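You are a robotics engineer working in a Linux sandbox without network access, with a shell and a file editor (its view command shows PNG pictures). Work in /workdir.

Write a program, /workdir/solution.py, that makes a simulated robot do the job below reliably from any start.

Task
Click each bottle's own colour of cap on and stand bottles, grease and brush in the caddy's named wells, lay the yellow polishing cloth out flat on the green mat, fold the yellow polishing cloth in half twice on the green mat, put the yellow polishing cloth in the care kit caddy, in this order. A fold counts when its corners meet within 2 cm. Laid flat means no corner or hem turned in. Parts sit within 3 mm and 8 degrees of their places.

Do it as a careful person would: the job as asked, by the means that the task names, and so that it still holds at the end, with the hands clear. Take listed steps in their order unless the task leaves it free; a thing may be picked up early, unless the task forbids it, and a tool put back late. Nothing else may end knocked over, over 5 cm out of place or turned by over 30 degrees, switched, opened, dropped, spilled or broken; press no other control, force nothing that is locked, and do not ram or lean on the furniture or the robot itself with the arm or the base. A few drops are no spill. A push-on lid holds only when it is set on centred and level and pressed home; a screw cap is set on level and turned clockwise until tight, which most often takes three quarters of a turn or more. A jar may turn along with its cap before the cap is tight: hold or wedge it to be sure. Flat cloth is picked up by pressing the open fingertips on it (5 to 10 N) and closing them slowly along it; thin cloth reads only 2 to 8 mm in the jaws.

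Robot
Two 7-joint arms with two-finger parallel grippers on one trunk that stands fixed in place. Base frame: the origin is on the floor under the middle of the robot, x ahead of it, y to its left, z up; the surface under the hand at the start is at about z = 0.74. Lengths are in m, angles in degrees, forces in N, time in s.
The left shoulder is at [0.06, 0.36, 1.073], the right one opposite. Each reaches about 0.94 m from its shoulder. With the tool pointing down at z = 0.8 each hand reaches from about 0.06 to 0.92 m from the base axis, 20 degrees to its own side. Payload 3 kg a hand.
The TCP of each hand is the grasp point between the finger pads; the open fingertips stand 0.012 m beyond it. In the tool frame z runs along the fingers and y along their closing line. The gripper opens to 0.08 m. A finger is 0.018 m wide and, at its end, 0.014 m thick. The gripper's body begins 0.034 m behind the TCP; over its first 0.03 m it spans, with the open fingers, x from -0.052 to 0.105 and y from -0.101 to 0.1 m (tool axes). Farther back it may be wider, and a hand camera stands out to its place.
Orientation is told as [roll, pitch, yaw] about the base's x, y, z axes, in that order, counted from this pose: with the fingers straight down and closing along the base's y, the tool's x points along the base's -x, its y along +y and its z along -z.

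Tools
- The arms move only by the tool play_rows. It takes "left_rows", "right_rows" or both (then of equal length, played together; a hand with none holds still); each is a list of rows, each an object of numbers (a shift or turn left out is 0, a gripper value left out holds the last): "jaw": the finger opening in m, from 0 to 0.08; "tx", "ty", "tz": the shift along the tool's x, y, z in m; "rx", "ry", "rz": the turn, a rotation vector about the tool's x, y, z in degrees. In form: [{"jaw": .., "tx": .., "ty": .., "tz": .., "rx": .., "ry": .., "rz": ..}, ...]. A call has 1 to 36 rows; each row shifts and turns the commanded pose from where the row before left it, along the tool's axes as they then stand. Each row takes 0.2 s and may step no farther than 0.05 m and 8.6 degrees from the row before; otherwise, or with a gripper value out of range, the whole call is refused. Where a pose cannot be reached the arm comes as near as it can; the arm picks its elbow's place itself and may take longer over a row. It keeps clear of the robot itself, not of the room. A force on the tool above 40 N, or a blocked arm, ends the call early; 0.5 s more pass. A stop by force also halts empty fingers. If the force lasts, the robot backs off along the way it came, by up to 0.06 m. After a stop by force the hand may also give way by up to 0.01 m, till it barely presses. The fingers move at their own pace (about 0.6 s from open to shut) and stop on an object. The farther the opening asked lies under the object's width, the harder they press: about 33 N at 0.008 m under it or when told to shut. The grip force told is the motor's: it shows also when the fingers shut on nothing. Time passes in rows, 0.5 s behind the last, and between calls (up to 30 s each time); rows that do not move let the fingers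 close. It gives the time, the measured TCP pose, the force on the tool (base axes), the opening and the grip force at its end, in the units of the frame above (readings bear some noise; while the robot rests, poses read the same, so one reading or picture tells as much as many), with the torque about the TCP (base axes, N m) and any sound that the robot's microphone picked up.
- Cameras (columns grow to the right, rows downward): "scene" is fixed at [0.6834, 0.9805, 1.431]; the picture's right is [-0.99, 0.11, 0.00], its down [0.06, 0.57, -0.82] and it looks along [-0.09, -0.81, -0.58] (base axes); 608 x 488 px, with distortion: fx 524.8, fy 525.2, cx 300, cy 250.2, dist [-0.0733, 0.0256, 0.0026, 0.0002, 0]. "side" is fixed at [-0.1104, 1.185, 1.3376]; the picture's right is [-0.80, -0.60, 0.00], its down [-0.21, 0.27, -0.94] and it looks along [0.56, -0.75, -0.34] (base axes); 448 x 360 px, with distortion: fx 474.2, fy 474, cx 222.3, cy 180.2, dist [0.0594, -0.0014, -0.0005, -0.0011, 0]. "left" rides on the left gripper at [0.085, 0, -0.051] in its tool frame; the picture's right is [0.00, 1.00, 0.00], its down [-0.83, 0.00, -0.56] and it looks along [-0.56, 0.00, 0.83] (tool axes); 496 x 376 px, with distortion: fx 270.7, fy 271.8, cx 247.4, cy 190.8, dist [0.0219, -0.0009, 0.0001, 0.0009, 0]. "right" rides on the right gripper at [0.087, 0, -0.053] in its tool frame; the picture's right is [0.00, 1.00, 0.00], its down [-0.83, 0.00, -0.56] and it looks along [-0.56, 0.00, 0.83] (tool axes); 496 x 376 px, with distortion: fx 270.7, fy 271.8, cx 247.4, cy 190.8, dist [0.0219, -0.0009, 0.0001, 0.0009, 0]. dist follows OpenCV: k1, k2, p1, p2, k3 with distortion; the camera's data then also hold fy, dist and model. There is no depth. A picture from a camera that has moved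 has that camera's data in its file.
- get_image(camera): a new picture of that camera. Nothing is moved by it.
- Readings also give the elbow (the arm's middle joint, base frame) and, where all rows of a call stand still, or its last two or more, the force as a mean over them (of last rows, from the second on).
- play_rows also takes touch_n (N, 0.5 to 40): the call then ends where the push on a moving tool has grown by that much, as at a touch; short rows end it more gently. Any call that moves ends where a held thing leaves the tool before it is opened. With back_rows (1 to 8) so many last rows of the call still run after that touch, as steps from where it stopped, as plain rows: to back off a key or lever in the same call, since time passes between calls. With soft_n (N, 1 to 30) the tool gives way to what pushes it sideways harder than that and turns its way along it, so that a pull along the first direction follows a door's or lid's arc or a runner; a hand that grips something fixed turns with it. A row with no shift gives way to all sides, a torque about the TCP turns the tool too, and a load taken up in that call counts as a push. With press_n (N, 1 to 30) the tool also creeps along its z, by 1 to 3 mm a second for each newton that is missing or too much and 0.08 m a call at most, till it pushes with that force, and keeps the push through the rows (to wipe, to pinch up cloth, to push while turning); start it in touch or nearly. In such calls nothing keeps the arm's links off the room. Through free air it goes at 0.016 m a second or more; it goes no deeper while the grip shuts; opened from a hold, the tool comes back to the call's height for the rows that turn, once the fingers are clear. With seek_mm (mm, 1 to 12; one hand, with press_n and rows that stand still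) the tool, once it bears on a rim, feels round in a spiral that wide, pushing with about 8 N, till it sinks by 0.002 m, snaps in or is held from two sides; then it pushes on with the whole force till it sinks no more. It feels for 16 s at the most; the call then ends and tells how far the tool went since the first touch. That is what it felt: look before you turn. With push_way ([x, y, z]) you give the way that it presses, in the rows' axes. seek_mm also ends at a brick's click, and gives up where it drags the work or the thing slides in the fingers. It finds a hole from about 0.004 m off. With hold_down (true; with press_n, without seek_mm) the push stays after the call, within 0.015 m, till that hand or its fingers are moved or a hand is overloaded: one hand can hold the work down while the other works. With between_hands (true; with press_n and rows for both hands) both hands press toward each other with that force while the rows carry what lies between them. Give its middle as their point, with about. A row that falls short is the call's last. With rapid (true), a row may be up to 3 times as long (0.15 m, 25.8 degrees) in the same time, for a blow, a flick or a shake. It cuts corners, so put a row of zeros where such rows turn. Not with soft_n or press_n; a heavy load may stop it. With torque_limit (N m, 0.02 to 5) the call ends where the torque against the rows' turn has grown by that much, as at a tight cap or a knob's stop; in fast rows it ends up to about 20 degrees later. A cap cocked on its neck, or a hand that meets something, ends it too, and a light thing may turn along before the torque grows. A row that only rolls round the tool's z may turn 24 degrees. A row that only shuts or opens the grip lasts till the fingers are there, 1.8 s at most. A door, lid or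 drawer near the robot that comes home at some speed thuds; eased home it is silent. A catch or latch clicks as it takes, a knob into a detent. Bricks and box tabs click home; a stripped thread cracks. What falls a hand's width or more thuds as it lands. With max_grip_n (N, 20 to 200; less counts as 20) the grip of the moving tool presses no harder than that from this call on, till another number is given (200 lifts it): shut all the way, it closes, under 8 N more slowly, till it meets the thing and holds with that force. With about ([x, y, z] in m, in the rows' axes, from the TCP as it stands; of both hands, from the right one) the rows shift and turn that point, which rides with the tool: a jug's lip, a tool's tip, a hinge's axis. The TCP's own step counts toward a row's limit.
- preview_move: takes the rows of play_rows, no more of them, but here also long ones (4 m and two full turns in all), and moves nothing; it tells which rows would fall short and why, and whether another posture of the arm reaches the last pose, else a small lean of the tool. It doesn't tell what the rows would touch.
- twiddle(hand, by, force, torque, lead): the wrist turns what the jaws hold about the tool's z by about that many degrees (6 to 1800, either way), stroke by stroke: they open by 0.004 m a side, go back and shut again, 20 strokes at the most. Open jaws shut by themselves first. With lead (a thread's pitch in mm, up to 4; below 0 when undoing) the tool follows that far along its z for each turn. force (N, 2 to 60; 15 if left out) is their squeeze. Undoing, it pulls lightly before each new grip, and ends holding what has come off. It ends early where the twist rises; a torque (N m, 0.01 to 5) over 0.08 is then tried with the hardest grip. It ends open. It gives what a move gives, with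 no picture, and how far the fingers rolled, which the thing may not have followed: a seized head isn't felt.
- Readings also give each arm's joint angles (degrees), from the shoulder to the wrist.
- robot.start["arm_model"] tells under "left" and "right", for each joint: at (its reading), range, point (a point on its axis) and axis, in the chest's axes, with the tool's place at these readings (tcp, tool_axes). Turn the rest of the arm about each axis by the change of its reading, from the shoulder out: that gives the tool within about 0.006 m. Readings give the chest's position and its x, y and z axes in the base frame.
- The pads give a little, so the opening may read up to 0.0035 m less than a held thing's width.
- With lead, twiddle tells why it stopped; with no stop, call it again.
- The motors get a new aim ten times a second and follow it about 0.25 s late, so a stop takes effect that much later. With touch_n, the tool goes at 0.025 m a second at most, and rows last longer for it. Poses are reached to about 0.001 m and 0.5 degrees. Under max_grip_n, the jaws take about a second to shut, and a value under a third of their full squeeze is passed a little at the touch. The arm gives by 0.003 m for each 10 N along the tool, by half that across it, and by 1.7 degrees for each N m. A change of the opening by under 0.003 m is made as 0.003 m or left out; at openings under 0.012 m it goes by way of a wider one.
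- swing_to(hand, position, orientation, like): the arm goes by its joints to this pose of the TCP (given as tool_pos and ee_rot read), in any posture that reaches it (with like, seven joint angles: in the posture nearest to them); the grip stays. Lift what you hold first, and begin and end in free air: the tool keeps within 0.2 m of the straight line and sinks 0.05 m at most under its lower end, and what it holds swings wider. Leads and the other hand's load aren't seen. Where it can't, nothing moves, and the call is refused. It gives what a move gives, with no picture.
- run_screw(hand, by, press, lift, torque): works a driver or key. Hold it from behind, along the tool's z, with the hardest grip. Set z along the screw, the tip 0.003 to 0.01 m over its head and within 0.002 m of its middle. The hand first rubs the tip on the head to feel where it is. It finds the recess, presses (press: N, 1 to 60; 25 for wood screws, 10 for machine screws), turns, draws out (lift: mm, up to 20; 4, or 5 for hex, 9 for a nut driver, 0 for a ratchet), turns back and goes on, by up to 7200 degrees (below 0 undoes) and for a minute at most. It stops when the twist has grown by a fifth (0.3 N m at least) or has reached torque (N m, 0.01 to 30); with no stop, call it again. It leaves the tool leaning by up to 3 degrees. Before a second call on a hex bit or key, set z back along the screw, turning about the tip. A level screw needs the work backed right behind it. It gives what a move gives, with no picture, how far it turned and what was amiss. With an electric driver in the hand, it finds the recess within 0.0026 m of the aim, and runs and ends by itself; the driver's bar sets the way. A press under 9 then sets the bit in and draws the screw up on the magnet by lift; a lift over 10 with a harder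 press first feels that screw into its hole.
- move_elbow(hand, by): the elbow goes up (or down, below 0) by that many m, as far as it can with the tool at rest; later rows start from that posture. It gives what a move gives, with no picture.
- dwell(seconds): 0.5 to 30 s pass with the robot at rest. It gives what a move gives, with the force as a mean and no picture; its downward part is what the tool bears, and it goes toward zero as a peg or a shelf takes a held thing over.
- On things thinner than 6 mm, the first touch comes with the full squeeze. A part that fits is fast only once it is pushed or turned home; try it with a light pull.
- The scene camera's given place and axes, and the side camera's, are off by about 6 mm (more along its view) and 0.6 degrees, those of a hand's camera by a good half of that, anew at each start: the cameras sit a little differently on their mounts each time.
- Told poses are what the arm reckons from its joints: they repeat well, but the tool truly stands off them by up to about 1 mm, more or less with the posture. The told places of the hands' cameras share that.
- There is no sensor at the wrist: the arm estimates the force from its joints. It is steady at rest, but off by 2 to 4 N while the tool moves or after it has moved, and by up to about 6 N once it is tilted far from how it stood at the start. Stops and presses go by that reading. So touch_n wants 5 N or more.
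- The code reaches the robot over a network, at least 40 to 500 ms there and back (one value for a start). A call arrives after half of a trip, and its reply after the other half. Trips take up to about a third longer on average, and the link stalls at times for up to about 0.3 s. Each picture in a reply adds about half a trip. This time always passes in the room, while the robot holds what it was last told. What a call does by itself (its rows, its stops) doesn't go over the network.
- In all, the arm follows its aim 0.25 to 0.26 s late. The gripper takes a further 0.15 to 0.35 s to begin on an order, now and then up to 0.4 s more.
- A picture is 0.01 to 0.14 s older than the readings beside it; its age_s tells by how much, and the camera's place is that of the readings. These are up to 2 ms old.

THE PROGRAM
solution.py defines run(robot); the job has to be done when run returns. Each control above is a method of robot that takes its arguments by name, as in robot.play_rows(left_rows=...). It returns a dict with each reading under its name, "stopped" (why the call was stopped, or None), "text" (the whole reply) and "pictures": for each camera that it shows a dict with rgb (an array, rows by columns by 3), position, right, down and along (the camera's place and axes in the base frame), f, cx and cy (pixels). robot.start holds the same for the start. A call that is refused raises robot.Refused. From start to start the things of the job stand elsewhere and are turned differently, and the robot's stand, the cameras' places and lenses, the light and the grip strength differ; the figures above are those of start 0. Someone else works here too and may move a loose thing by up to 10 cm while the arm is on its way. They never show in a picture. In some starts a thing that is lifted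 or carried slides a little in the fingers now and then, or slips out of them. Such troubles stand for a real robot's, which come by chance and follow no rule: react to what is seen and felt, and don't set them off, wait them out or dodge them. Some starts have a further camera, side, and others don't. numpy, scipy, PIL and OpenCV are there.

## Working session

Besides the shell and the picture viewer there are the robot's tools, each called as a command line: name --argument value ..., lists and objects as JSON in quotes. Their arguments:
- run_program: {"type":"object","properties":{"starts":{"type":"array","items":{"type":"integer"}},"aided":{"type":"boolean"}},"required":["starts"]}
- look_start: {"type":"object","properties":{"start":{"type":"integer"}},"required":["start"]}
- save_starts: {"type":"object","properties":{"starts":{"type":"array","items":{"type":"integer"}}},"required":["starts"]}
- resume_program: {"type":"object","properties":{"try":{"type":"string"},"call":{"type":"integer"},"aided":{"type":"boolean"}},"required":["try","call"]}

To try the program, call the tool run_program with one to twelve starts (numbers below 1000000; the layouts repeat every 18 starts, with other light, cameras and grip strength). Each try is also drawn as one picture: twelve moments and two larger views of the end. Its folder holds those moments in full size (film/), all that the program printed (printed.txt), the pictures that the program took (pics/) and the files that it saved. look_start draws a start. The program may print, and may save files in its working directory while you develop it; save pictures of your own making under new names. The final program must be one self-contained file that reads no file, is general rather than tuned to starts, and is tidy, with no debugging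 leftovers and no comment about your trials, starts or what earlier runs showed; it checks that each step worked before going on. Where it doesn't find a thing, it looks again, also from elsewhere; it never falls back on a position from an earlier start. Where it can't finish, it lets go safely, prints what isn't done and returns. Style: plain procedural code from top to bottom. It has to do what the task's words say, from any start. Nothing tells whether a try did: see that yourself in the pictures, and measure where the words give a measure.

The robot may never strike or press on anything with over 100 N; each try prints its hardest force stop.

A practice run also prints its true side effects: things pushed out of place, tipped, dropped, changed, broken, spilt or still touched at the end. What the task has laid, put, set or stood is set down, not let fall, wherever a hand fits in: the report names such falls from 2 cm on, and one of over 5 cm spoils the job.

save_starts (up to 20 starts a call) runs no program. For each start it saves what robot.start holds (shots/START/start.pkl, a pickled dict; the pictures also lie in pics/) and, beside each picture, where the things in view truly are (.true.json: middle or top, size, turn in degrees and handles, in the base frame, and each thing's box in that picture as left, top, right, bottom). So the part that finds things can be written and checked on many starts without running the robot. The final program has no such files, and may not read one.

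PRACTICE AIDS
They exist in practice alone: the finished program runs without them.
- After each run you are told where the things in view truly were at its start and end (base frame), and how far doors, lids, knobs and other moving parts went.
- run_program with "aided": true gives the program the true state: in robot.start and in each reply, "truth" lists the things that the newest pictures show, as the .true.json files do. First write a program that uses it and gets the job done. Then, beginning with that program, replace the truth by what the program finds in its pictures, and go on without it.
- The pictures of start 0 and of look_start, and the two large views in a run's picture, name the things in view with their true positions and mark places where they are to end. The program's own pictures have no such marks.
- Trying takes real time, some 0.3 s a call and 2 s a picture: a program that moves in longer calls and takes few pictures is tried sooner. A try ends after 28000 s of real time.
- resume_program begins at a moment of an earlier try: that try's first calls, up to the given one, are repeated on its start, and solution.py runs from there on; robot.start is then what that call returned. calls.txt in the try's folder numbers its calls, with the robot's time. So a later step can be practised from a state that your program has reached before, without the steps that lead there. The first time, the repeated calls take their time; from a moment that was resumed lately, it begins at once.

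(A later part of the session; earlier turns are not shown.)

View /workdir/v/a.png

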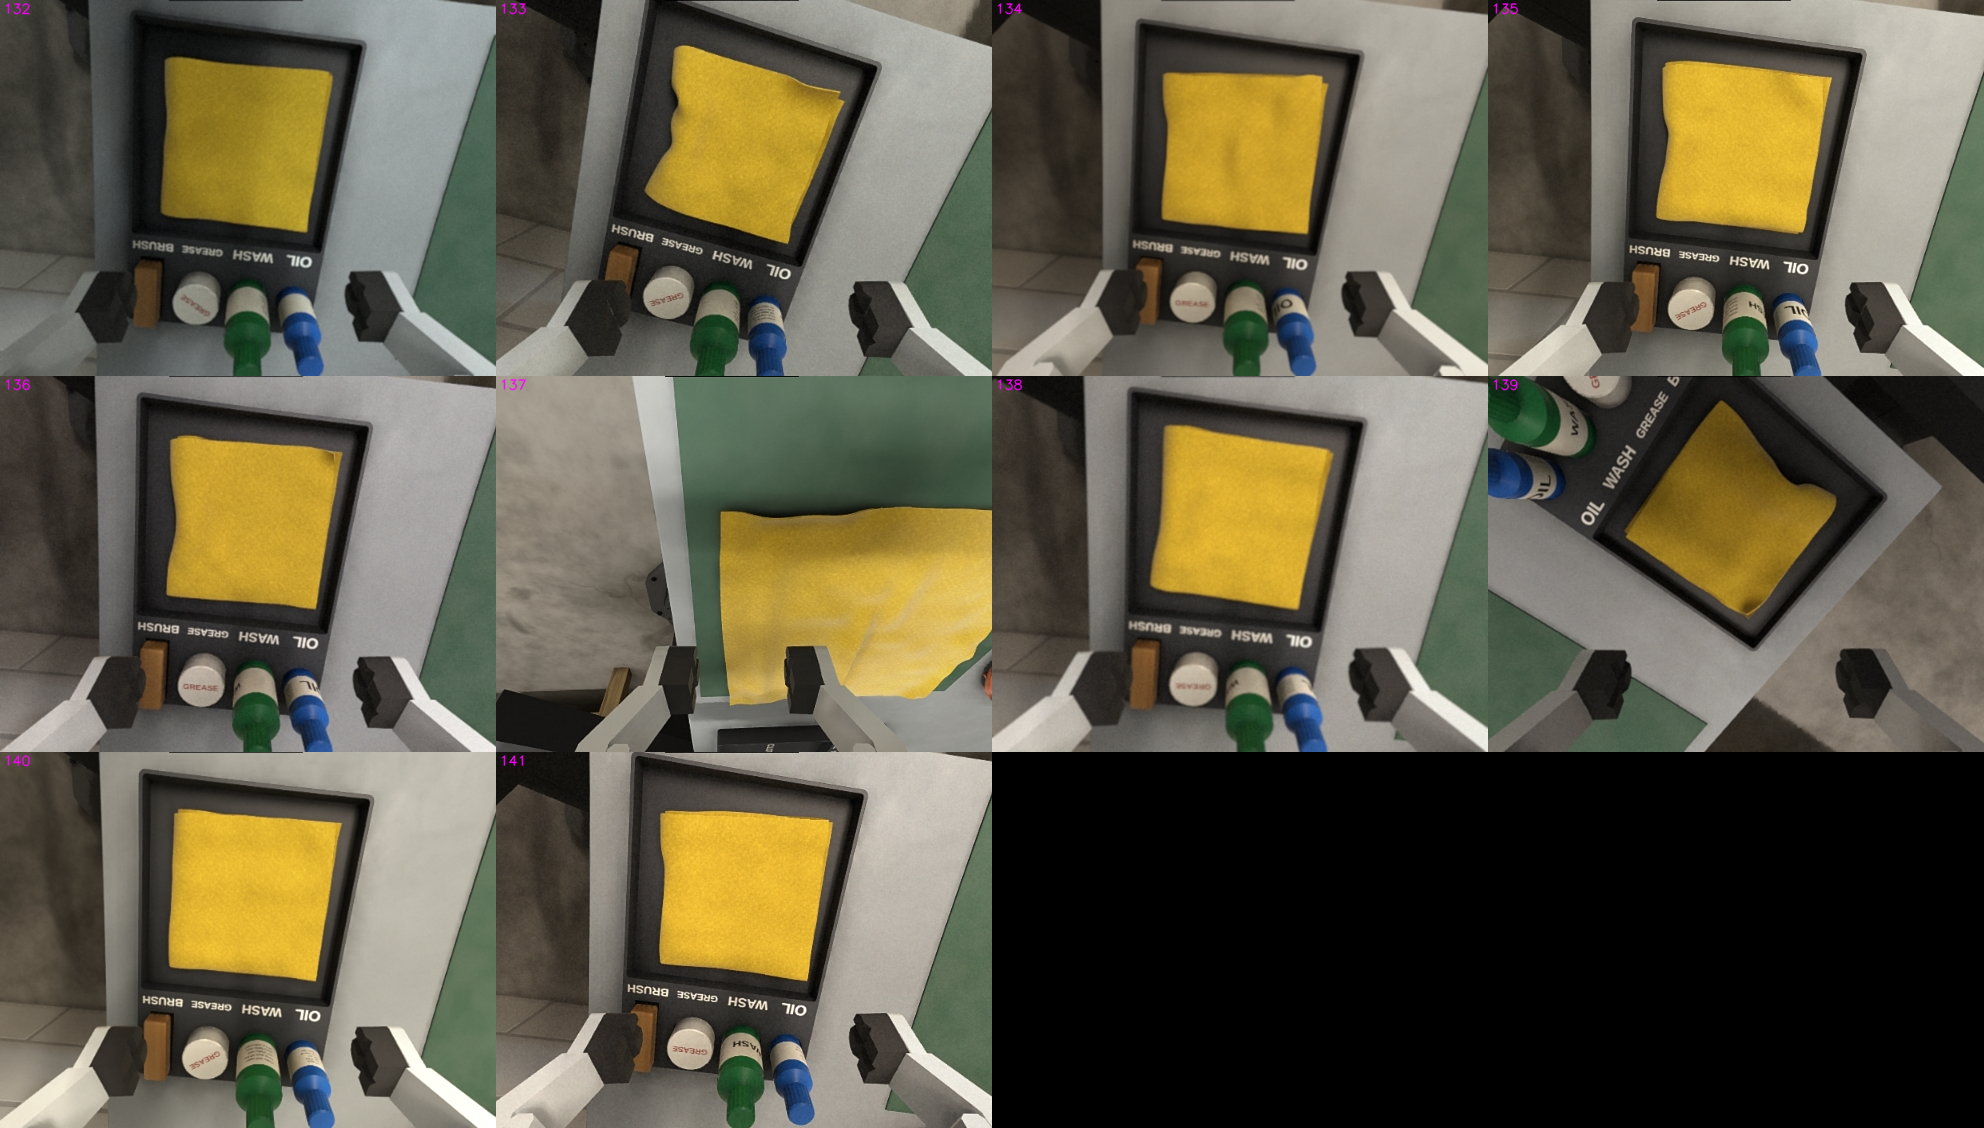

